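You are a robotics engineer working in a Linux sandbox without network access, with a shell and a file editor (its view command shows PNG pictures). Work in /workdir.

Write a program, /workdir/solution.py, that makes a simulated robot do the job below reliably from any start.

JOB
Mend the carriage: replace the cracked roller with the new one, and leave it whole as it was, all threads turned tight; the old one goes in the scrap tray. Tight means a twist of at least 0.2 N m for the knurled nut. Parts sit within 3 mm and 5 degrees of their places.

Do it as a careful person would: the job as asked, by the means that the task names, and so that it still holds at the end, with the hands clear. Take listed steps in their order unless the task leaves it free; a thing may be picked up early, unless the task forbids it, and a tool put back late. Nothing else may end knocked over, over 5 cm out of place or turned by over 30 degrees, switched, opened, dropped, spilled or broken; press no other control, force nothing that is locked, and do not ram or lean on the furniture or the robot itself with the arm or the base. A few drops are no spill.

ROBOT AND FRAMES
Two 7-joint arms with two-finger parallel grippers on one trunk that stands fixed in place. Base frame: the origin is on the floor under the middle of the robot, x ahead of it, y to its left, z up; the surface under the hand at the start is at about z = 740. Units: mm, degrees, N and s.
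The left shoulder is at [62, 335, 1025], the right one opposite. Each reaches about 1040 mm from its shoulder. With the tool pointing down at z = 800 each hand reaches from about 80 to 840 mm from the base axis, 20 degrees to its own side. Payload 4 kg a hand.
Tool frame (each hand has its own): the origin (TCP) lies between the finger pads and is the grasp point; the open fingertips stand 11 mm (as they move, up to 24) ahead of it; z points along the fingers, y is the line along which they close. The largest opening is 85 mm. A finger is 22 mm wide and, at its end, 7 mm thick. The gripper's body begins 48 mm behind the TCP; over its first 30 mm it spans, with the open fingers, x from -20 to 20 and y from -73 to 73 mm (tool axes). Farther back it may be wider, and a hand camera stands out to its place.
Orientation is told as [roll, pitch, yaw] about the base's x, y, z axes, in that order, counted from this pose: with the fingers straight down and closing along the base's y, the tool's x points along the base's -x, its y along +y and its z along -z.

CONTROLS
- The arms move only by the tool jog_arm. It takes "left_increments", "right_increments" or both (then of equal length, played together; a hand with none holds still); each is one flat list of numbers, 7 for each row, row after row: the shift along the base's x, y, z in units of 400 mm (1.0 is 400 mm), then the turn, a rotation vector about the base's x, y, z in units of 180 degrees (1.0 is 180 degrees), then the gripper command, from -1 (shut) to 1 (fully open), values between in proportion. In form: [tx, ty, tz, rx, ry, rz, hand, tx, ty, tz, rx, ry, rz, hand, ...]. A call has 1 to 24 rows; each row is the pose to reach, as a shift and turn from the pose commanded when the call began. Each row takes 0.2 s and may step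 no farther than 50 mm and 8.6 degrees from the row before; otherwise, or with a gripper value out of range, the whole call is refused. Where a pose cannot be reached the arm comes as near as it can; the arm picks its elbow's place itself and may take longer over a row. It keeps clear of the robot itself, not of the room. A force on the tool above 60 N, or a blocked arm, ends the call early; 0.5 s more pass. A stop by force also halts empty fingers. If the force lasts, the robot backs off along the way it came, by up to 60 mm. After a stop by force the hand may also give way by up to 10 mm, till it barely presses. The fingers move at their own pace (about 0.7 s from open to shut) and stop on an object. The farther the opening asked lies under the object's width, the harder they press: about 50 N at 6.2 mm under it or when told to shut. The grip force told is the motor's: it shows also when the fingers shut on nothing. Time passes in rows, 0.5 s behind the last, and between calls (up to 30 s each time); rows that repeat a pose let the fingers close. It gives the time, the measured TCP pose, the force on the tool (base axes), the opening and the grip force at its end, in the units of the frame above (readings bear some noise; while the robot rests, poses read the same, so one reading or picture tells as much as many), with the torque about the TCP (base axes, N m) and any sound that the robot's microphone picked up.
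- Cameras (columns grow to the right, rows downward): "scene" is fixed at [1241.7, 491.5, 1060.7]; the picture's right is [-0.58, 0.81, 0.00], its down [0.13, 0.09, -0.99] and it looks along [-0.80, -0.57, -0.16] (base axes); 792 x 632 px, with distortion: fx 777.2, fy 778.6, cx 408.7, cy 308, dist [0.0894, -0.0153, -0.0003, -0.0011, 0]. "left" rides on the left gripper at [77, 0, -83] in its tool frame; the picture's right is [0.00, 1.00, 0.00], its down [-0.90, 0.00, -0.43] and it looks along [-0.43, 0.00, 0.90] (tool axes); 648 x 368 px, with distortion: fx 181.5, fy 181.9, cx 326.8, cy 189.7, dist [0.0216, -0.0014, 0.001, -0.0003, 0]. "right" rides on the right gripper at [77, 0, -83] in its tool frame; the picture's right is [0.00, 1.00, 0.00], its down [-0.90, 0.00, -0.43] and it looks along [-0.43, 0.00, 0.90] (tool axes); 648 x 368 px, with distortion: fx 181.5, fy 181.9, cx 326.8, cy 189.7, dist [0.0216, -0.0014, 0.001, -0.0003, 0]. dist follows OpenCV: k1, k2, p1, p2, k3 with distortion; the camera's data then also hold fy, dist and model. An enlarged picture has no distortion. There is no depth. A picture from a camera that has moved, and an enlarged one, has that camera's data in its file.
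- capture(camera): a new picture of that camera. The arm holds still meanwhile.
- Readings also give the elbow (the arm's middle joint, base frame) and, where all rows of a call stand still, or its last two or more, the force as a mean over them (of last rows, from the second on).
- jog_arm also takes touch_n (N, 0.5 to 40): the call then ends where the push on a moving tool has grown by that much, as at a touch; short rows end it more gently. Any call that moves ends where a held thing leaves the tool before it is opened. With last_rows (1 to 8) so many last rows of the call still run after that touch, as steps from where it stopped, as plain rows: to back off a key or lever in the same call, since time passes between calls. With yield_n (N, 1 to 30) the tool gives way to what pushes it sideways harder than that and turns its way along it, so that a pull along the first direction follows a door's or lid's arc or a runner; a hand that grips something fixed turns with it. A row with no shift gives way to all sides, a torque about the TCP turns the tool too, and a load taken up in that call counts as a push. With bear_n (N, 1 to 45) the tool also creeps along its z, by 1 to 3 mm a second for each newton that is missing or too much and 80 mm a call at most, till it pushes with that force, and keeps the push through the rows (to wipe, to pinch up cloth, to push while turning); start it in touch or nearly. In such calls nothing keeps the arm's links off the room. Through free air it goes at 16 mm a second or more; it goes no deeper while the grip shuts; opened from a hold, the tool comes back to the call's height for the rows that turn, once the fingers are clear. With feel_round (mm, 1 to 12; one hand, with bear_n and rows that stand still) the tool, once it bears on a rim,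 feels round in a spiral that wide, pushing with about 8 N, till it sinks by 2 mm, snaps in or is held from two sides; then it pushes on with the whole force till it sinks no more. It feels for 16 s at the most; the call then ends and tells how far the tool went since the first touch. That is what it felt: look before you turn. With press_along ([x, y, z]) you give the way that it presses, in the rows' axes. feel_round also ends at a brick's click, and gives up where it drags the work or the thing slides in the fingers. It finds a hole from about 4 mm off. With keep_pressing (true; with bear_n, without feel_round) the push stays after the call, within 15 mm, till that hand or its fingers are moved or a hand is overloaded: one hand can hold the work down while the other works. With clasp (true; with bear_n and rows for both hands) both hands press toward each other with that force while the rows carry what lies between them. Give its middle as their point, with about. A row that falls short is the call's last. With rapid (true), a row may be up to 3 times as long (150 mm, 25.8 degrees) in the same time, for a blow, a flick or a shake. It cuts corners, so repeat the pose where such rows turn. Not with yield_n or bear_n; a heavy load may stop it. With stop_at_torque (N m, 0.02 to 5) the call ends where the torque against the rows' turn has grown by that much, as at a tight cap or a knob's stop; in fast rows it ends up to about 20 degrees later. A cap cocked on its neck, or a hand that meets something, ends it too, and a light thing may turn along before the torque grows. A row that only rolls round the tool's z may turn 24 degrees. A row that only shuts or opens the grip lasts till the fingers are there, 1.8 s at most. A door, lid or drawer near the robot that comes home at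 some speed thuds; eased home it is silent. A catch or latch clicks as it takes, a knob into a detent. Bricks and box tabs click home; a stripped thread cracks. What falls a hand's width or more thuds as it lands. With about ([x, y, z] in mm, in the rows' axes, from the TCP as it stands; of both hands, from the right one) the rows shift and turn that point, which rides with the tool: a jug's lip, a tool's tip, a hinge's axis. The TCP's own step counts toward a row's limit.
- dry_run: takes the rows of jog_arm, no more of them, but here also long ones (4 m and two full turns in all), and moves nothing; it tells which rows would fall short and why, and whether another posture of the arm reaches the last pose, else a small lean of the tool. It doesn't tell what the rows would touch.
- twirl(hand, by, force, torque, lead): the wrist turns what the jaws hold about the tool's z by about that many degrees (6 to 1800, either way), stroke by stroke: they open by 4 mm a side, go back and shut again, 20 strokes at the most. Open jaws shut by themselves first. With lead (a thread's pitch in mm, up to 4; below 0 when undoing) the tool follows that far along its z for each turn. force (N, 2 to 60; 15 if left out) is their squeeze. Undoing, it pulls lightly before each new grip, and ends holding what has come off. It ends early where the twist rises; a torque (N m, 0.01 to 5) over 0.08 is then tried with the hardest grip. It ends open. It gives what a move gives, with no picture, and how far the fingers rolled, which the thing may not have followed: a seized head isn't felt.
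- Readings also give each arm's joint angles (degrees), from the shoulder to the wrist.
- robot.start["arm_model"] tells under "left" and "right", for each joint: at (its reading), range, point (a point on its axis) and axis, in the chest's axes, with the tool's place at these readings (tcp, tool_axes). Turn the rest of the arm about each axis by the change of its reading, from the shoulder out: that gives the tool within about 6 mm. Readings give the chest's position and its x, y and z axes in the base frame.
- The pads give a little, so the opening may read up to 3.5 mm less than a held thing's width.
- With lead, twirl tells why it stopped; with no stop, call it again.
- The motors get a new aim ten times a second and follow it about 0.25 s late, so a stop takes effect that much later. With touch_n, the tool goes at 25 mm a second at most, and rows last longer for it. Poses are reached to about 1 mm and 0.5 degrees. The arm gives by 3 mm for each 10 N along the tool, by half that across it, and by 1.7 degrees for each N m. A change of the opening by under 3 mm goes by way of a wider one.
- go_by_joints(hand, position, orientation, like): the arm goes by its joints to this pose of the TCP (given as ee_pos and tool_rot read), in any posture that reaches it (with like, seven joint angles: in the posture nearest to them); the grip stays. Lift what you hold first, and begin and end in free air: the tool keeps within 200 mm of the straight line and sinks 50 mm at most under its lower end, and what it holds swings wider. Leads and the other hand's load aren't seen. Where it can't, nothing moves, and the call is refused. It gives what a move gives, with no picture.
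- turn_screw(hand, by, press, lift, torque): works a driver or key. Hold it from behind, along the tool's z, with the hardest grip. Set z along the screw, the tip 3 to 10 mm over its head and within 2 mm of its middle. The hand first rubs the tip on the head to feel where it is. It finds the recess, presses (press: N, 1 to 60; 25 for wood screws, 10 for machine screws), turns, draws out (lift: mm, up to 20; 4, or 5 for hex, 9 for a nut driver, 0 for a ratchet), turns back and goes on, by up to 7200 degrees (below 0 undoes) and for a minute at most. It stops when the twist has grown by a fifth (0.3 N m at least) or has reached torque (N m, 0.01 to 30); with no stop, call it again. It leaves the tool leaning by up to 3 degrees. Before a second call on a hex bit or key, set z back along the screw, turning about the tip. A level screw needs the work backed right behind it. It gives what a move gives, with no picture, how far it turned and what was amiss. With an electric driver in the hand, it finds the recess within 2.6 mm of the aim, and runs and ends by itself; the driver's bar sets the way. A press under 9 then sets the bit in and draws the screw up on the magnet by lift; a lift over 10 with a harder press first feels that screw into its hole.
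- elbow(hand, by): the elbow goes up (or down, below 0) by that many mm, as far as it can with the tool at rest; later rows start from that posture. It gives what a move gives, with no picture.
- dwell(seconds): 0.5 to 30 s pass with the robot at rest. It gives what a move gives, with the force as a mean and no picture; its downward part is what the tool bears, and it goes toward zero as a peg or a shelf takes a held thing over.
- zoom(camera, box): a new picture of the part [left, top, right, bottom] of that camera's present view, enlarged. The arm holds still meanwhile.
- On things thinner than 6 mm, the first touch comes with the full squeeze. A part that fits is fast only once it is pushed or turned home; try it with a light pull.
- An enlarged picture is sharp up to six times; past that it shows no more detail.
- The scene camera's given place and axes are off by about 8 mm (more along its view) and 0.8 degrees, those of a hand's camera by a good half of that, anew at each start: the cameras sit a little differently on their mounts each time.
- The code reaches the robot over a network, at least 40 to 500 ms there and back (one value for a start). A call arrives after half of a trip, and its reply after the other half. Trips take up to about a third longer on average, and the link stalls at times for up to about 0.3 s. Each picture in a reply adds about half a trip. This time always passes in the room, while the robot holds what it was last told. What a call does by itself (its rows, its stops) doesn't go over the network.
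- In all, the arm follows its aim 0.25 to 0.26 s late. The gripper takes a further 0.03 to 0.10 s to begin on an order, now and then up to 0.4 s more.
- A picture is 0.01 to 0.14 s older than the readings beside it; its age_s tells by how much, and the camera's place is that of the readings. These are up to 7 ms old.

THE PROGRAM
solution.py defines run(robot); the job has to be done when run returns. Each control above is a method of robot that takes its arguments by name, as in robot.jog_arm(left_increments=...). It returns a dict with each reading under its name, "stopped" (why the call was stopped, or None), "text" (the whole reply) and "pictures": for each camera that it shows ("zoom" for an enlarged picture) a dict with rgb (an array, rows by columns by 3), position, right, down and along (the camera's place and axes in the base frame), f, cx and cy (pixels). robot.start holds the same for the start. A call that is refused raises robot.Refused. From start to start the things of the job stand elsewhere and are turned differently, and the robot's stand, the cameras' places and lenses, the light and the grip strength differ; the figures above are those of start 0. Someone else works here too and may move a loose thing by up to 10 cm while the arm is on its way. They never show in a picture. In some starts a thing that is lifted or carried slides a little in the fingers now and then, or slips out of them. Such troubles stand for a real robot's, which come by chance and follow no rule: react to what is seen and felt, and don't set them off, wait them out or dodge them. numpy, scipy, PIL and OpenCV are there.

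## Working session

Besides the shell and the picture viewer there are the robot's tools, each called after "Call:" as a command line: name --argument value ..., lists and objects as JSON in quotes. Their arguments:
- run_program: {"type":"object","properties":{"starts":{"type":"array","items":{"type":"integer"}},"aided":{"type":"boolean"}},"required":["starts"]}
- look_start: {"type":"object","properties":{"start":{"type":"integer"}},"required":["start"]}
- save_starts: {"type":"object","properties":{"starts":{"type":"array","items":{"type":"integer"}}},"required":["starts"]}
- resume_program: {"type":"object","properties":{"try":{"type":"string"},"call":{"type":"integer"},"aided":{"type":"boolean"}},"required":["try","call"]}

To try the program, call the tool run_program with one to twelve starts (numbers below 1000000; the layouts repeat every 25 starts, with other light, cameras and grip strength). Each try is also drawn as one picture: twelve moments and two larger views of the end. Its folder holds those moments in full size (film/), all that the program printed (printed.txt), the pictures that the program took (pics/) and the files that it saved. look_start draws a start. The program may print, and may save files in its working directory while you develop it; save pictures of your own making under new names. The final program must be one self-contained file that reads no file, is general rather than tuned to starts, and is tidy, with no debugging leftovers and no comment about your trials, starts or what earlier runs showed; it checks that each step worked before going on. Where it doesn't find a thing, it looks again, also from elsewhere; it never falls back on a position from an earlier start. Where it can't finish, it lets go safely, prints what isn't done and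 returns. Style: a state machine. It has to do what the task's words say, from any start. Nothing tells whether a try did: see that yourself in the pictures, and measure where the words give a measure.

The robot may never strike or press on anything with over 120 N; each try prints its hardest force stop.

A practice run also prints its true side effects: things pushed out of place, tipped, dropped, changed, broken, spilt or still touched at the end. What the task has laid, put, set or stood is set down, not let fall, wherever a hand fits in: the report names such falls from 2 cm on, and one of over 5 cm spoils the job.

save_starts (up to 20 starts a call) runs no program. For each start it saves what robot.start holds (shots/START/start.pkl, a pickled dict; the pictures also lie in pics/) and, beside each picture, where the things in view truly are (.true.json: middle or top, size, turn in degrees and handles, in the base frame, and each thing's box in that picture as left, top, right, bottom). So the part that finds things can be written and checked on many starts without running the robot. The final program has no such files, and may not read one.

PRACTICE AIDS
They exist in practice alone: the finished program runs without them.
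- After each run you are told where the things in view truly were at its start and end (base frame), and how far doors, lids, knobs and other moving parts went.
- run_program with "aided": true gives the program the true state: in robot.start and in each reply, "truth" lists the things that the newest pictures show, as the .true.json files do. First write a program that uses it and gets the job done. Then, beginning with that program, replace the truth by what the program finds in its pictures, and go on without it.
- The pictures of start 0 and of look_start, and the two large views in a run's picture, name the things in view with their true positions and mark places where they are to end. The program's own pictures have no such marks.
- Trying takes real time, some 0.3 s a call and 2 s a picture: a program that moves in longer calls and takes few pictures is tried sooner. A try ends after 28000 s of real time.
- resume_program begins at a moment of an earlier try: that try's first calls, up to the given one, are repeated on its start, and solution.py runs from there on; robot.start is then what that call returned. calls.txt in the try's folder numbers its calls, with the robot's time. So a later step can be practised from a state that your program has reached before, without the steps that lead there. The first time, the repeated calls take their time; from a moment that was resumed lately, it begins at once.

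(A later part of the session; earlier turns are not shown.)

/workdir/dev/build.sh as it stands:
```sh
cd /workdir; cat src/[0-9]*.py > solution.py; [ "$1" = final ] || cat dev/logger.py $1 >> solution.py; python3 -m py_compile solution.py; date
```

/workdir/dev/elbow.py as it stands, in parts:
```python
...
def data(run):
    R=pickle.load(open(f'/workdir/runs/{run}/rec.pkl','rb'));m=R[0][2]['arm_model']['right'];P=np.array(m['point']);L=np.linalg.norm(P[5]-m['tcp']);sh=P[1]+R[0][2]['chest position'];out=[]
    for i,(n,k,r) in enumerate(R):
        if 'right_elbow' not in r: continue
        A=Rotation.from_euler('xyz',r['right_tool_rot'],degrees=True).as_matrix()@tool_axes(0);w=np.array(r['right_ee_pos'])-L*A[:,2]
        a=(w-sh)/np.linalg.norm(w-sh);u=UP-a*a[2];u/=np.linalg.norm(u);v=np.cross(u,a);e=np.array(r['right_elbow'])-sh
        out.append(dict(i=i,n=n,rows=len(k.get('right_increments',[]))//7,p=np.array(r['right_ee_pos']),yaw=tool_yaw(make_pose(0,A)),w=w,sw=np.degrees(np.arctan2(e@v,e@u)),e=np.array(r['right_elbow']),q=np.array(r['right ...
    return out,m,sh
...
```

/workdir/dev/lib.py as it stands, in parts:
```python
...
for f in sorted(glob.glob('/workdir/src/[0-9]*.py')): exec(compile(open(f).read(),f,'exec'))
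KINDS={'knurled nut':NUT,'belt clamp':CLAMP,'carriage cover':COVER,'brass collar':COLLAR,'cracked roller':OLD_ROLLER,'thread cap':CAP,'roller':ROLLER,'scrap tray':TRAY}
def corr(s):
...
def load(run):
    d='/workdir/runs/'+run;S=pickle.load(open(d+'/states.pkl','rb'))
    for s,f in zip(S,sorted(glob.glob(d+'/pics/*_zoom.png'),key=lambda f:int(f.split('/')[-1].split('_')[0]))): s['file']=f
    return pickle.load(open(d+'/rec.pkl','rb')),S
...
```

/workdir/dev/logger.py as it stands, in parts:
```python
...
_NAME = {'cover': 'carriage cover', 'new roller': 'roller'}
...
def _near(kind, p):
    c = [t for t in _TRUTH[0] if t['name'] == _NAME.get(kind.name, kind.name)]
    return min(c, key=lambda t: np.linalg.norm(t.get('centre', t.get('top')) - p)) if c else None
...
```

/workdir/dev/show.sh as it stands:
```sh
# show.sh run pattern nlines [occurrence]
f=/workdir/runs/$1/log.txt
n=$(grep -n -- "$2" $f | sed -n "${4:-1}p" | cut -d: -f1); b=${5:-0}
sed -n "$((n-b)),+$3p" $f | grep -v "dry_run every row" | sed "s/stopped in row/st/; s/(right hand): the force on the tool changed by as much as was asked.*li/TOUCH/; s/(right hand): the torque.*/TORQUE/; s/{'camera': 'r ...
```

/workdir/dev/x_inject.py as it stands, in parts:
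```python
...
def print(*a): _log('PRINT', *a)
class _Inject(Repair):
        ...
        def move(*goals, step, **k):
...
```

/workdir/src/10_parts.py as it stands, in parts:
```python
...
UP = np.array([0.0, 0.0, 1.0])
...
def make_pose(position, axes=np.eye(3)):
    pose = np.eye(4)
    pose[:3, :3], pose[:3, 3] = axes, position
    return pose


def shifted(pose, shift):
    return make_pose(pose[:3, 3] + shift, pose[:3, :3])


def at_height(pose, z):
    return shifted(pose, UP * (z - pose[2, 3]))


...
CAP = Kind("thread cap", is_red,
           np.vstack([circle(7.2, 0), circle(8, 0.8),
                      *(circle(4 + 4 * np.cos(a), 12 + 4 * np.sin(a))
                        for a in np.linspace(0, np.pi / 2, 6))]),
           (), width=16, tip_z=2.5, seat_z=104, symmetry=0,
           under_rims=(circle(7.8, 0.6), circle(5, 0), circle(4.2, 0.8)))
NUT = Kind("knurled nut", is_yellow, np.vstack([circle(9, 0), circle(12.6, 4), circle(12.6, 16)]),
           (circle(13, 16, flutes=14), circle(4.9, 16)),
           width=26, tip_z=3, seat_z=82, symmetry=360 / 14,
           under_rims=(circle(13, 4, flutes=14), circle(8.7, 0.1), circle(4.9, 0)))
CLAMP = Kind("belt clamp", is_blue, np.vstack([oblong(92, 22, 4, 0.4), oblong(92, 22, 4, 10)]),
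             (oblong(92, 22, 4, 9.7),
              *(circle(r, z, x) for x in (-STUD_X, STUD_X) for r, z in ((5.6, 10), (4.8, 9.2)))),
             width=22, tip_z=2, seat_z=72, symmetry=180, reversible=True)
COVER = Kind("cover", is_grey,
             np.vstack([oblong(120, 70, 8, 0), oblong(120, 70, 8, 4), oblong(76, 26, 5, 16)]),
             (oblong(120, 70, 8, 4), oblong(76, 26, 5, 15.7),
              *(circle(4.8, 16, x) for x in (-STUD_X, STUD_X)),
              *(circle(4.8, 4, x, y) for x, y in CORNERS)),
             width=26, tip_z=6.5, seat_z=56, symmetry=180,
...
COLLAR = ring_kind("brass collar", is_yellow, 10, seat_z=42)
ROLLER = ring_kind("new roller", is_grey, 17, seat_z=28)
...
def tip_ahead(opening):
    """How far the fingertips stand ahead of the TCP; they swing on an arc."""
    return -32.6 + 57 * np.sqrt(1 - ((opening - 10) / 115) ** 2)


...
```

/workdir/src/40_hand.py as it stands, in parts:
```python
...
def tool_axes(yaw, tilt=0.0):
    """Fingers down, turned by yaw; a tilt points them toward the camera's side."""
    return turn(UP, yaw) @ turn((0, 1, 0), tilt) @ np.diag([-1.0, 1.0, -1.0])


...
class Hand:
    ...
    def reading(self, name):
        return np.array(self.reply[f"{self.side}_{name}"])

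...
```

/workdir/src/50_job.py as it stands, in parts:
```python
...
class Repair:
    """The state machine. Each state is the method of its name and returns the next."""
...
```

```bash
cd /workdir && awk '/  #316 /,/  #490 /' runs/013_start11/log.txt | grep -v "zoom\|dry_run every\|w 8[45]\.\|choose\|FIT" | sed "s/  */ /g; s/jog_a //; s/{'touch_n': /T/; s/stopped in row.*asked.*/TOUCH/; s/knurled nut//; s/\.[0-9]\?//g; s/\[ /[/g" | cut -c1-210 | awk '!/dry_run/ || n++<3' | head -95
```

```text
 ANY4  [513 -117 751] yaw 2 lean 170 moved [1 -1 3] q 05 col 09 err [0 0 1] 130 170
STATE grasp  ASTRAY TABLE
 #328 t 625 [484 -108 907 ] [29 23 -110] F [0 0 -0] w 37 0 
 #329 t 629 [500 -121 882] [0 57 -164] F [0 -0 0] w 37 0 ['right hand out of reach, approached as far as the arm can: row 10 (row 10: joint 4 at its end (1 is at the shoulder); short by 11']
PRINT grasp: a pose was out of reach
STATE recover  ASTRAY TABLE
 #330 t 630 [500 -121 881] [0 57 -164] F [0 -0 -0] w 37 0 
 #331 t 631 [500 -121 881] [0 57 -164] F [-0 -0 0] w 41 0 
 #332 t 633 [499 -120 902] [0 57 -164] F [-0 0 0] w 41 0 
STATE grasp  ASTRAY TABLE
 #334 t 634 [498 -119 892] [0 58 -164] F [-0 -0 0] w 37 0 ['right hand out of reach, approached as far as the arm can: row 2 (row 2: joint 4 at its end (1 is at the shoulder); short by 21 ']
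PRINT grasp: a pose was out of reach
STATE recover  ASTRAY TABLE
 #335 t 635 [498 -119 892] [0 58 -164] F [-0 -0 0] w 37 0 
 #336 t 636 [498 -119 892] [0 58 -164] F [0 0 -0] w 41 0 
 #337 t 638 [498 -120 901] [0 58 -164] F [-0 0 0] w 41 0 
STATE grasp  ASTRAY TABLE
 #339 t 641 [498 -120 808] [0 57 -164] F [0 0 -0] w 37 0 ['the right forearm leant on something, up to 13 N']
 #341 T10} t 643 [498 -121 787] [0 57 -164] F [-0 -0 -0] w 37 0 
 #342 t 644 [497 -122 788] [0 57 -164] F [0 0 -0] w 37 0 
 #343 T6} t 646 [498 -122 766] [0 58 -164] F [0 1 0 ] w 37 0 ['the right upper arm leant on something, up to 10 N']
 #344 t 648 [499 -122 766] [0 58 -164] F [-1 -0 2] w 25 43 ['the right upper arm leant on something, up to 15 N']
STATE lift  HAND TABLE
 #346 T25} t 649 [497 -122 779] [-0 57 -165 ] F [-0 -0 -0] w 25 43 HELD [-1 -0 1 ] tilt 170 ['the right upper arm leant on something, up to 11 N']
STATE park  HAND TABLE
 #360 t 655 [441 -129 805] [0 48 -179] F [-0 0 -0] w 25 43 HELD [-0 0 1] tilt 178 
 #361 T4} t 657 [441 -130 790] [0 48 -179] F [0 0 -0] w 25 43 HELD [-0 -0 0] tilt 178 ["TOUCH
PRINT park: the  found no footing
STATE recover  HAND TABLE
 #362 t 658 [441 -130 790] [0 48 -179] F [-0 0 -0] w 25 43 HELD [-0 -0 0] tilt 178 
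 #363 T25} t 661 [441 -130 835] [0 49 -179] F [0 0 -0] w 25 43 HELD [-1 -0 0] tilt 178 
STATE park  HAND TABLE
 #377 t 667 [587 61 804] [0 48 -179] F [0 0 -0] w 25 43 HELD [-0 0 1] tilt 178 
 #378 T4} t 670 [587 61 766] [0 48 -179] F [-0 -0 0] w 25 43 HELD [-1 0 0] tilt 179 ["TOUCH
 #379 t 671 [586 62 766] [0 48 -179] F [0 -0 -0] w 37 0 
 #380 t 674 [587 62 812] [0 48 -179] F [-0 0 -0] w 37 0 
 ANY4  [598 61 749] yaw 13 lean 179 moved [0 -0 1] q 05 col 01 err [0 0 1] 115 180
STATE grasp  ASTRAY TABLE
 #395 t 709 [570 68 907] [27 26 -104] F [0 0 0] w 38 0 
 #396 t 713 [584 55 809] [-0 58 -153] F [0 0 -0] w 38 0 
 #398 T10} t 715 [584 54 784] [-0 58 -153] F [-0 -0 -0] w 38 0 
 #399 T6} t 717 [584 54 764] [-0 58 -153] F [-0 0 -0] w 38 0 
 #400 t 719 [584 54 764] [-0 58 -153] F [-0 -0 0] w 25 43 
STATE lift  HAND TABLE
 #402 T25} t 721 [584 54 778] [-0 57 -153] F [0 -0 -1] w 25 43 HELD [-0 0 0] tilt 180 
STATE park  HAND TABLE
 #416 t 726 [572 81 811] [33 8 -104] F [0 0 -0] w 25 43 HELD [-0 0 0] tilt 124 
 #417 t 729 [561 106 808] [0 -32 -60] F [-0 0 -0] w 25 43 HELD [-0 -0 0] tilt 90 
 #418 T4} t 733 [562 106 768] [0 -32 -60] F [-0 -0 0 ] w 25 43 HELD [0 0 -0] tilt 90 ["TOUCH
 #419 t 734 [562 106 768] [0 -32 -60] F [-0 0 -0] w 38 0 
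 #420 t 736 [562 107 812] [0 -32 -60] F [-0 0 0] w 38 0 
 ANY4  [571 93 754] yaw 30 lean 89 moved [1 1 1] q 07 col 04 err [0 0 1] -150 90
LOST 
PRINT lost 
STATE grasp  SEAT TABLE
 #434 t 767 [647 -106 893] [0 -0 60 ] F [-0 -0 0] w 38 0 
 #435 T10} t 769 [647 -106 868] [0 -0 60 ] F [0 0 0] w 38 0 
 #436 T6} t 771 [647 -106 847] [0 -0 60 ] F [0 0 0 ] w 38 0 
STATE unscrew  SEAT TABLE
 #437 t 772 [647 -106 848 ] [0 -0 60 ] F [-0 0 -0] w 35 0 
 #438 t 773 [647 -106 848 ] [0 -0 60 ] F [0 0 -0] w 35 0 
 #439 t 774 [647 -106 848 ] [0 -0 60 ] F [0 0 0] w 35 0 
 #440 t 776 [647 -106 848] [0 -0 60 ] F [-0 0 0 ] w 25 43 
 #441 t 781 [647 -106 849 ] [0 -0 0] F [1 -1 0] w 25 43 
 #442 t 783 [647 -105 849] [0 -0 0 ] F [-0 -0 0] w 34 0 
 #443 t 788 [648 -105 849] [0 -0 59] F [-0 0 0] w 34 0 
 #444 t 789 [648 -106 849] [0 -0 60 ] F [0 -1 -1 ] w 34 0 
 #445 t 790 [647 -105 849] [0 -0 60 ] F [-0 0 0] w 25 43 
 #446 t 796 [648 -106 850] [0 -0 -0] F [1 -2 0] w 25 43 
 #447 t 798 [647 -106 850] [0 -0 -0] F [-0 0 0] w 34 0 
 #448 t 803 [646 -105 850] [0 0 59] F [0 0 -0] w 34 0 
 #449 t 804 [646 -105 850] [0 0 60] F [-0 -0 -0] w 34 0 
 #450 t 806 [647 -106 850] [0 0 60] F [0 0 0] w 25 43 
 #451 t 811 [647 -106 851] [0 -0 0] F [-1 -0 1] w 25 43 
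 #452 t 812 [647 -106 851] [0 -0 0 ] F [-0 -0 -0] w 35 0 
 #453 t 817 [647 -106 850] [-0 -0 59] F [-0 -0 0] w 35 0 
 #454 t 818 [647 -106 850] [-0 -0 59] F [-0 0 0 ] w 35 0 
 #455 t 819 [647 -106 851] [0 -0 59] F [0 0 0] w 25 43 
 #456 t 825 [647 -106 852] [0 -0 0] F [-2 -2 -2] w 25 43 
 #457 t 826 [646 -105 853] [0 -0 0] F [0 -0 -0] w 34 0 
 #458 t 831 [647 -105 852] [-0 -0 59] F [0 0 -0] w 34 0 
 #459 t 832 [647 -105 852 ] [0 0 59] F [-0 -0 0] w 34 0 
 #460 t 834 [647 -105 852] [-0 -0 59] F [0 -0 0] w 25 43 
 #461 t 839 [648 -106 853] [0 -0 -0] F [-1 -0 2] w 25 43 
 #462 t 840 [647 -105 852] [-0 -0 -0] F [0 0 0] w 35 0 
 #463 t 845 [647 -106 853] [0 -0 59] F [-0 -1 0] w 35 0 
 #464 t 846 [647 -106 853 ] [0 -0 59] F [-0 0 -0] w 35 0 
 #465 t 847 [647 -106 853] [0 -0 59] F [-0 -0 -0] w 25 44 
 #466 t 853 [647 -106 854] [0 -0 -0] F [0 -3 0] w 25 43 
 #467 t 855 [647 -106 854] [0 -0 0 ] F [-0 -0 1] w 35 0 
 #468 t 860 [647 -106 853] [-0 -0 59] F [0 0 0] w 35 0 
 #469 t 861 [647 -106 853] [-0 -0 59] F [0 0 -0] w 35 0 
 #470 t 863 [647 -106 853] [0 -0 59] F [0 0 0] w 25 43 
 #471 t 868 [647 -106 855] [0 -0 0] F [0 -2 -0] w 25 43 
 #472 t 869 [647 -106 855] [0 -0 0 ] F [1 -3 0] w 25 42 
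```

```bash
cd /workdir && grep -c leant runs/008_*/log.txt runs/012_*/log.txt runs/013_*/log.txt | grep -v ":0"
grep -n -A1 "STATE grasp cracked" runs/012_start7/log.txt | cut -c1-100; grep -B4 "STATE grasp cracked" runs/012_start7/log.txt | cut -c1-100; grep -n "^ *\(2[5-9][0-9]\|3[0-2][0-9]\)\b" runs/012_start7/calls.txt | awk 'NR%6==0' | cut -c1-70; sh dev/show.sh 013_start8 "cannot get at the cover" 2 1 3
cat > dev/x_drag.py <<'EOF'


class _E(Repair):
    def __init__(self, robot):
        for c in ('right', 'left'): robot.start.setdefault('pictures', {}).update(robot.capture(camera=c)['pictures'])
        robot.start.setdefault('arm_model', _pk.loads(_MODEL))
        Repair.__init__(self, robot)
    def run(self):
        hand = self.hand
        hand.move(at_height(hand.aim, 1000), make_pose((520, -100, 1000), tool_axes(-90)), opening=0); hand.robot.capture(camera='right')
        things = [t for t in _TRUTH[0] if 'centre' in t and t['centre'][2] < 750]
        kinds = {_NAME.get(k.name, k.name): k for k in (CAP, NUT, CLAMP, COVER, COLLAR, ROLLER)}
        for t in things:
            kind = kinds[t['name']]; c = np.array(t['centre'])
            for way, off in ((1, 0), (-1, 0.6 * kind.width / 2 + 11)):
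                top = make_pose(c * [1, 1, 0] + [0, way * off, 740 + kind.height + tip_ahead(0)], tool_axes(-90))
                hand.move(at_height(hand.aim, 900), at_height(top, 900), shifted(top, UP * 10), rest=1)
                try:
                    hand.move(shifted(top, -UP * 6), step=2, touch_n=3); f = hand.reading('wrist_force')
                    hand.move(shifted(hand.aim, (0, way * 20, 0)), step=4)
                except Setback as e: _b.print(str(e)[:50])
                g = hand.reading('wrist_force'); hand.move(shifted(hand.aim, UP * 30), step=8)
                n = _near(kind, c); _b.print(kind.name, 'off', off, 'F', f, g, 'moved', n['centre'] - c, n['tilt']); c = np.array(n['centre'])
_CLS[0] = _E
EOF
python3 - <<'EOF'
import pickle
R=pickle.load(open('/workdir/runs/012_start7/rec.pkl','rb'))
open('/workdir/dev/x_drag.py','a').write('_MODEL = %r\n'%pickle.dumps(R[0][2]['arm_model']))
EOF
sh dev/build.sh dev/x_drag.py
```

```text
runs/013_start1/log.txt:6
runs/013_start10/log.txt:18
runs/013_start11/log.txt:4
runs/013_start4/log.txt:2
runs/013_start5/log.txt:16
runs/013_start8/log.txt:17
runs/013_start9/log.txt:4
328:STATE grasp cracked roller SEAT TRAY
329-  #256 dry_run every row is in reach
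  #254 jog_a  t 509.0 [602.7  61.3 811.5] [   0.2    0.1 -120. ] F [ 0.7  0.7 -0.5] w 32.0 0.1  
  #255 zoom 35
    FIT brass collar [604.5  62.8 746.6] yaw 0.5 lean 0.0 moved [ 0.5 -1.2  0. ] q 0.98 col 0.91 err
STATE choose brass collar TABLE TABLE
STATE grasp cracked roller SEAT TRAY
255:255 509.1 s zoom
261:261 519.2 s jog_arm
267:267 528.6 s jog_arm
273:273 540.1 s jog_arm
279:279 550.3 s jog_arm
285:285 557.9 s jog_arm
291:291 569.8 s jog_arm
297:297 578.1 s zoom
303:303 585.4 s zoom
309:309 595.2 s jog_arm
315:315 602.5 s jog_arm
321:321 612.3 s jog_arm
327:327 620.0 s jog_arm
 #725 t 1451.8 [603.9 1.6 915.5] [0.1 0.4 -29.8] F [0.2 -0.5 1. ] w 84.7 0.1 ['hardest press of base, trunk or arm so far: 68 N', 'stops so far: 6']
STATE choose cover TABLE SEAT
STATE grasp cover TABLE SEAT
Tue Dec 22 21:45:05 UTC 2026
```

```bash
cd /workdir && for s in 1 4 9; do grep leant runs/013_start$s/log.txt | sed 's/  */ /g' | cut -c1-230 | sed 's/HELD.*tilt//; s/F \[[^]]*\]//'; done; sh dev/show.sh 013_start8 "cannot get at the cover" 60 1 -1 | grep -v "^ #" | head -8 | cut -c1-160;  python3 - <<'EOF'
import sys;sys.argv=['x']
src=open('/workdir/dev/elbow.py').read().split("if __name__")[0];exec(src)
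for s in (1,4,9):
    D,m,sh=data(f'013_start{s}')
    for d in D:
        if 'leant' in d['r']['text']: print(s,d['i'],d['e'],d['w'],round(d['sw']))
print(np.array(m['point']),m['tcp'])
EOF
```

```text
 #361 jog_a t 758.0 [ 497.5 -198.5 810.5] [ 0.1 0. -39.8]  w 46.5 0.1 ['the right upper arm leant on something, up to 12 N']
 #363 jog_a {'touch_n': 10} t 760.9 [ 498.2 -198.5 783.7] [ 0.1 0.1 -39.9]  w 46.5 0.0 ['the right upper arm leant on something, up to 13 N']
 #365 jog_a {'touch_n': 6} t 763.7 [ 498.4 -199.9 765.9] [ 0.1 0. -39.8]  w 46.5 0.1 ['the right upper arm leant on something, up to 11 N']
 #366 jog_a t 765.4 [ 498.6 -200. 765.8] [ 0.1 0. -39.9]  w 34.1 37.6 ['the right upper arm leant on something, up to 10 N']
 #368 jog_a {'touch_n': 25} t 767.1 [ 498.5 -200.3 780.6] [ 0. -0.1 -39.9]  w 34.1 37.8  0 ['the right upper arm leant on something, up to 15 N']
 #370 jog_a t 771.7 [ 580.7 -154.5 899.9] [ 0. -0.1 -74.2]  w 34.1 37.4  0 ['the right upper arm leant on something, up to 12 N']
 #342 jog_a t 780.7 [ 567.8 -251.9 804.2] [ 0.1 -0.2 0. ]  w 21.8 50.9  0 ['the right upper arm leant on something, up to 5 N']
 #343 jog_a {'touch_n': 4} t 784.8 [ 568.4 -252. 764.8] [ 0.1 -0.1 0. ]  w 21.8 50.7  0 ['the right upper arm leant on something, up to 9 N', "stopped in row 16 (right hand): the force on 
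 #298 jog_a t 601.8 [ 638.5 -273.4 808.5] [ 0.2 0. -0.1]  w 25.4 25.0  0 ['the right upper arm leant on something, up to 5 N']
 #299 jog_a {'touch_n': 4} t 605.7 [ 637.6 -271.4 767.9] [0.2 0.1 0. ]  w 25.4 25.4  0 ['the right upper arm leant on something, up to 19 N', "stopped in row 16 (right hand): the force on the
 #300 jog_a t 606.7 [ 636.9 -271.2 767.5] [ 0.3 0.2 -0.3]  w 38.0 0.1 ['the right upper arm leant on something, up to 19 N']
 #301 jog_a t 608.9 [ 637.6 -273. 811.9] [ 0.2 0.1 -0.5]  w 38.0 0.0 ['the right upper arm leant on something, up to 25 N']
STATE recover cover UNKNOWN SEAT
STATE choose cover UNKNOWN SEAT
STATE search cover UNKNOWN SEAT
STATE inventory cover UNKNOWN SEAT
 ANY4 cover [624.5 41.1 749.8] yaw -0.8 lean 0.8 moved [0.5 1.1 1.8] q 0.89 col 1.00 err [-0.5 1.1 1.8] 180.0 0
STATE choose cover TABLE SEAT
STATE grasp cover TABLE SEAT
 FIT cover [624.9 40.7 748. ] yaw -0.8 lean 0.0 moved [0.4 -0.4 0. ] q 0.94 col 1.00 err [-0.1 0.7 -0. ] 180.0 0
1 361 [ 411. -494. 1185.] [ 497. -199. 1120.] -69
1 363 [ 418. -496. 1173.] [ 498. -199. 1093.] -68
1 365 [ 422. -492. 1158.] [ 498. -200. 1075.] -69
1 366 [ 424. -491. 1163.] [ 498. -200. 1075.] -68
1 368 [ 418. -493. 1172.] [ 498. -200. 1090.] -68
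1 370 [ 416. -422. 1228.] [ 581. -154. 1209.] -65
4 342 [ 395. -491. 1223.] [ 567. -252. 1114.] -55
4 343 [ 406. -488. 1207.] [ 568. -253. 1074.] -54
9 298 [ 421. -491. 1174.] [ 638. -274. 1118.] -64
9 299 [ 429. -491. 1154.] [ 638. -272. 1077.] -64
9 300 [ 429. -491. 1154.] [ 638. -273. 1077.] -63
9 301 [ 419. -490. 1179.] [ 638. -274. 1121.] -63
[[  60. -330. -128.]
 [  57. -334.    0.]
 [ 108. -382.  199.]
 [ 159. -420.  399.]
 [ 319. -287.  386.]
 [ 403. -222.  378.]
 [ 403. -222.  211.]] [402.8, -221.7, 68.6]
```

Call:
resume_program --try "012_start7" --call 254 --aided true

```text
start 7: the program ran to its end; ended at 654 s after 68 calls; force stops 0; side effects: none; picture: runs/015_start7/film.png
truly, at the start (base frame, mm): roller middle [486.0, 18.0, 747.0], turned 72.0 degrees; brass collar middle [668.0, -130.0, 789.0], turned -180.0 degrees; roller middle [572.0, -130.0, 775.0], turned -180.0 degrees; brass collar middle [572.0, -130.0, 789.0], turned -180.0 degrees; roller middle [668.0, -184.0, 775.0], turned -180.0 degrees; brass collar middle [668.0, -184.0, 789.0], turned -180.0 degrees; roller middle [572.0, -184.0, 775.0], turned -180.0 degrees; brass collar middle [572.0, -184.0, 789.0], turned -180.0 degrees; carriage cover middle [620.0, -157.0, 804.0], turned -180.0 degrees; belt clamp middle [620.0, -157.0, 817.0], turned -180.0 degrees; knurled nut middle [647.0, -157.0, 830.0], turned -180.0 degrees; thread cap middle [647.0, -157.0, 852.0], turned -180.0 degrees; knurled nut middle [593.0, -157.0, 830.0], turned -180.0 degrees; thread cap middle [593.0, -157.0, 852.0], turned -180.0 degrees; cracked roller middle [668.0, -130.0, 775.0], turned -180.0 degrees; scrap tray top [306.0, -176.0, 744.0], turned 145.0 degrees
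truly, at the end (base frame, mm): roller middle [487.0, -3.0, 747.0], turned 72.0 degrees; brass collar middle [606.0, 64.0, 747.0], turned 180.0 degrees; roller middle [572.0, -130.0, 775.0], turned -180.0 degrees; brass collar middle [572.0, -130.0, 789.0], turned -180.0 degrees; roller middle [668.0, -184.0, 775.0], turned -180.0 degrees; brass collar middle [668.0, -184.0, 789.0], turned -180.0 degrees; roller middle [572.0, -184.0, 775.0], turned -180.0 degrees; brass collar middle [572.0, -184.0, 789.0], turned -180.0 degrees; carriage cover middle [426.0, -86.0, 748.0], turned -180.0 degrees; belt clamp middle [610.0, -1.0, 745.0], turned -180.0 degrees; knurled nut middle [544.0, -58.0, 748.0], turned 61.0 degrees; thread cap middle [669.0, -53.0, 748.0], turned 179.0 degrees; knurled nut middle [515.0, -235.0, 748.0], turned 61.0 degrees; thread cap middle [607.0, -63.0, 748.0], turned -9.0 degrees; cracked roller middle [668.0, -130.0, 775.0], turned 180.0 degrees; scrap tray top [306.0, -176.0, 744.0], turned 145.0 degrees
new roller off 0 F [-0.2  0.   1.2] [-0.1  0.9  0.2] moved [1. 1. 0.] 0
new roller off 21.2 F [-0.6 -0.2  0.7] [ 0.1 -0.3  0.4] moved [  0. -22.   0.] 0
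brass collar off 0 F [-0.4 -0.6  1.2] [-0.4 -0.5  0.1] moved [2. 2. 0.] 0
brass collar off 17.0 F [-0.3  0.6  1. ] [-0.5  0.3  0.7] moved [ 0. -1.  0.] 0
cover off 0 F [-0.5  0.   0.9] [ 0.6 -0.3  0.4] moved [1. 0. 0.] 0
cover off 18.8 F [0.  0.2 0.6] [ 0.5  0.1 -0.4] moved [ 0. -1.  0.] 0
belt clamp off 0 F [ 0.  -0.9  1.1] [-0.2  0.3  0.1] moved [0. 1. 0.] 0
belt clamp off 17.6 F [-0.7  0.1  0.5] [-0.1 -0.4 -0.4] moved [ 1. -1.  0.] 0
knurled nut off 0 F [-0.5 -0.3  0.6] [0.1 0.  1.7] moved [1. 2. 0.] 0
knurled nut off 18.8 F [ 0.1 -1.3  0.5] [0.3 0.7 0.1] moved [2. 0. 0.] 0
thread cap off 0 F [-0.4  0.   0.1] [ 0.1  0.5 -0.5] moved [0. 4. 0.] 0
thread cap off 15.8 F [ 0.7 -0.3  0.8] [ 0.8 -0.5  0.7] moved [0. 0. 0.] 0
knurled nut off 0 F [-0.1 -0.4 -0.2] [ 0.  -0.1  0.5] moved [0. 0. 0.] 0
knurled nut off 18.8 F [0.1 0.4 1.2] [-0.6  0.5 -1. ] moved [0. 0. 0.] 0
thread cap off 0 F [-0.2  0.2  0.4] [-0.1  0.4 -0.2] moved [1. 3. 0.] 0
thread cap off 15.8 F [-0.5  0.2 -0.3] [-0.1  0.2 -0.1] moved [0. 0. 0.] 0
```

```bash
cd /workdir && sed -i 's/(0, way \* 20, 0)), step=4)/(0, way * 20, 0)), step=2, bear_n=6, press_along=[0, 0, -1])/' dev/x_drag.py && sh dev/build.sh dev/x_drag.py; grep -B22 "cannot get at the cover" runs/013_start8/log.txt | grep "ANY\|PRINT\|LOST" | cut -c1-170;  grep -m5 -A0 "ANY. new roller" runs/013_start8/log.txt | cut -c1-170
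```

```text
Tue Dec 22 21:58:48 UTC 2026
    ANY4 new roller [660.7 -35.7 777.8] yaw 55.0 lean 88.7 moved [ 4.7 -7.7  2.9] q 0.21 col 1.00 err [-7.3 48.3  2.8] 180.0 0
PRINT inventory: the new roller is not in view
LOST new roller
PRINT lost new roller
PRINT grasp: the hand cannot get at the cover
    ANY4 new roller [ 655.9 -126.3  748.2] yaw 0.0 lean 1.4 moved [-0.1  1.7  1.2] q 0.81 col 1.00 err [-0.1 -0.3  1.2] 43.0 0
--
    ANY4 new roller [659.  -19.3 770.7] yaw -3.2 lean 73.8 moved [-9.  10.9 -8.3] q 0.32 col 1.00 err [-9.  64.7 -4.3] 180.0 0
--
    ANY4 new roller [680.1 -40.4 767.2] yaw 96.3 lean 109.6 moved [ 8.1 -4.4 -7.8] q 0.30 col 1.00 err [12.1 43.6 -7.8] 180.0 0
--
    ANY4 new roller [687.5 -43.8 744.6] yaw 99.4 lean 105.0 moved [  3.5 -11.8  -2.4] q 0.33 col 1.00 err [ 19.5  40.2 -30.4] 180.0 0
--
    ANY4 new roller [548.5 -58.1 757.7] yaw 90.6 lean 76.4 moved [  8.5  -2.1 -11.2] q 0.33 col 1.00 err [-23.5  25.9 -17.3] -180.0 0
```

Call:
resume_program --try "012_start7" --call 254 --aided true

```text
start 7: the program ran to its end; ended at 662 s after 68 calls; force stops 0; side effects: none; picture: runs/016_start7/film.png
truly, at the start (base frame, mm): roller middle [486.0, 18.0, 747.0], turned 72.0 degrees; brass collar middle [668.0, -130.0, 789.0], turned -180.0 degrees; roller middle [572.0, -130.0, 775.0], turned -180.0 degrees; brass collar middle [572.0, -130.0, 789.0], turned -180.0 degrees; roller middle [668.0, -184.0, 775.0], turned -180.0 degrees; brass collar middle [668.0, -184.0, 789.0], turned -180.0 degrees; roller middle [572.0, -184.0, 775.0], turned -180.0 degrees; brass collar middle [572.0, -184.0, 789.0], turned -180.0 degrees; carriage cover middle [620.0, -157.0, 804.0], turned -180.0 degrees; belt clamp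 middle [620.0, -157.0, 817.0], turned -180.0 degrees; knurled nut middle [647.0, -157.0, 830.0], turned -180.0 degrees; thread cap middle [647.0, -157.0, 852.0], turned -180.0 degrees; knurled nut middle [593.0, -157.0, 830.0], turned -180.0 degrees; thread cap middle [593.0, -157.0, 852.0], turned -180.0 degrees; cracked roller middle [668.0, -130.0, 775.0], turned -180.0 degrees; scrap tray top [306.0, -176.0, 744.0], turned 145.0 degrees
truly, at the end (base frame, mm): roller middle [487.0, 17.0, 747.0], turned 72.0 degrees; brass collar middle [605.0, 88.0, 747.0], turned 177.0 degrees; roller middle [572.0, -130.0, 775.0], turned -180.0 degrees; brass collar middle [572.0, -130.0, 789.0], turned -180.0 degrees; roller middle [668.0, -184.0, 775.0], turned -180.0 degrees; brass collar middle [668.0, -184.0, 789.0], turned -180.0 degrees; roller middle [572.0, -184.0, 775.0], turned -180.0 degrees; brass collar middle [572.0, -184.0, 789.0], turned -180.0 degrees; carriage cover middle [427.0, -83.0, 748.0], turned 180.0 degrees; belt clamp middle [608.0, 5.0, 751.0], turned 180.0 degrees; knurled nut middle [543.0, -36.0, 748.0], turned 62.0 degrees; thread cap middle [668.0, -39.0, 748.0], turned 179.0 degrees; knurled nut middle [516.0, -215.0, 748.0], turned 61.0 degrees; thread cap middle [606.0, -46.0, 748.0], turned -10.0 degrees; cracked roller middle [668.0, -130.0, 775.0], turned 180.0 degrees; scrap tray top [306.0, -176.0, 744.0], turned 145.0 degrees
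new roller off 0 F [ 0.1 -0.4  0.9] [-0.2 -1.1  5.5] moved [ 1. 19.  0.] 0
new roller off 21.2 F [-0.8 -0.2  0.5] [-0.1  1.6  4.9] moved [  0. -20.   0.] 0
brass collar off 0 F [ 0.6  0.2 -0.3] [ 0.3 -1.3  5.3] moved [ 0. 19.  0.] 0
brass collar off 17.0 F [-0.1  0.5  1.5] [0.  3.1 4.6] moved [1. 6. 0.] 0
cover off 0 F [ 0.1 -0.9  2.1] [-0.6 -2.5  8.1] moved [ 2. 21.  0.] 0
cover off 18.8 F [-0.4 -0.3  0.3] [0.1 2.6 5.6] moved [  0. -19.   0.] 0
belt clamp off 0 F [1.  0.7 0.8] [ 0.5 -1.8  6.6] moved [ 0. 19.  0.] 0
belt clamp off 17.6 F [-0.4 -0.4  0.5] [-1.4  3.7  5.2] moved [ -1. -13.   6.] 90
knurled nut off 0 F [-0.4 -0.6  0.6] [-0.4 -3.   7.4] moved [ 2. 19.  0.] 0
knurled nut off 18.8 F [-0.7  0.2  1.3] [-2.8  2.7  6.8] moved [0. 5. 0.] 0
thread cap off 0 F [0.4 1.7 1.5] [ 0.2 -1.4  6.5] moved [-1. 18.  0.] 0
thread cap off 15.8 F [0.9 0.4 0.1] [-0.4  3.2  6.9] moved [0. 0. 0.] 0
knurled nut off 0 F [-1.6  0.6  1.4] [ 0.1 -1.6  6.5] moved [ 2. 19.  0.] 0
knurled nut off 18.8 F [-0.1  0.7  0.5] [-0.4  3.1  5.7] moved [-1.  1.  0.] 0
thread cap off 0 F [-0.7 -0.3  0.8] [ 0.  -2.9  6.8] moved [ 0. 20.  0.] 0
thread cap off 15.8 F [ 0.6  0.2 -0.4] [0.8 3.9 4.3] moved [0. 0. 0.] 0
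```

```bash
cd /workdir
python3 - <<'EOF'
import sys;sys.argv=['x']
src=open('/workdir/dev/elbow.py').read().split("if __name__")[0];exec(src)
np.set_printoptions(precision=2)
X=[];Y=[];Z=[];J=[]
for s in range(12):
    D,m,sh=data(f'013_start{s}')
    for a,b in zip(D,D[1:]):
        dy=b['yaw']-a['yaw']
        if b['rows'] and abs(dy)/b['rows']<8.5 and -35<a['sw'] and b['e'][1]<-280 and (abs(dy)>20 or np.linalg.norm(b['w']-a['w'])>50):
            X.append([*(b['w']-a['w']),dy]);Y.append(b['e'][1]-a['e'][1]);Z.append(b['sw']-a['sw'])
    for d in D:
        f=d['w']-d['e'];J.append((np.degrees(np.arccos(f@d['T'][:3,2]/np.linalg.norm(f))),d['q'][5]))
X=np.array(X)
for y in (Y,Z):
    c=np.linalg.lstsq(X,y,rcond=None)[0];print(len(y),c,np.percentile(y-X@c,[0,2,50,98,100]))
J=np.array(J);print(np.abs(J[:,0]-np.abs(J[:,1])).max(),J[:,1].min(),J[:,1].max());P=np.array(m['point']);print(np.linalg.norm(P[3]-P[1]),np.linalg.norm(P[5]-P[3]))
EOF
```

```text
623 [ 0.16  0.58 -0.11 -0.34] [-361.63  -36.13   -6.61   33.28   59.88]
623 [-0.04 -0.01  0.   -0.13] [-75.49 -12.07  -1.07   9.98  12.12]
1.8420240436422262 -56.1 110.4
420.862946812855 314.4573738998658
```

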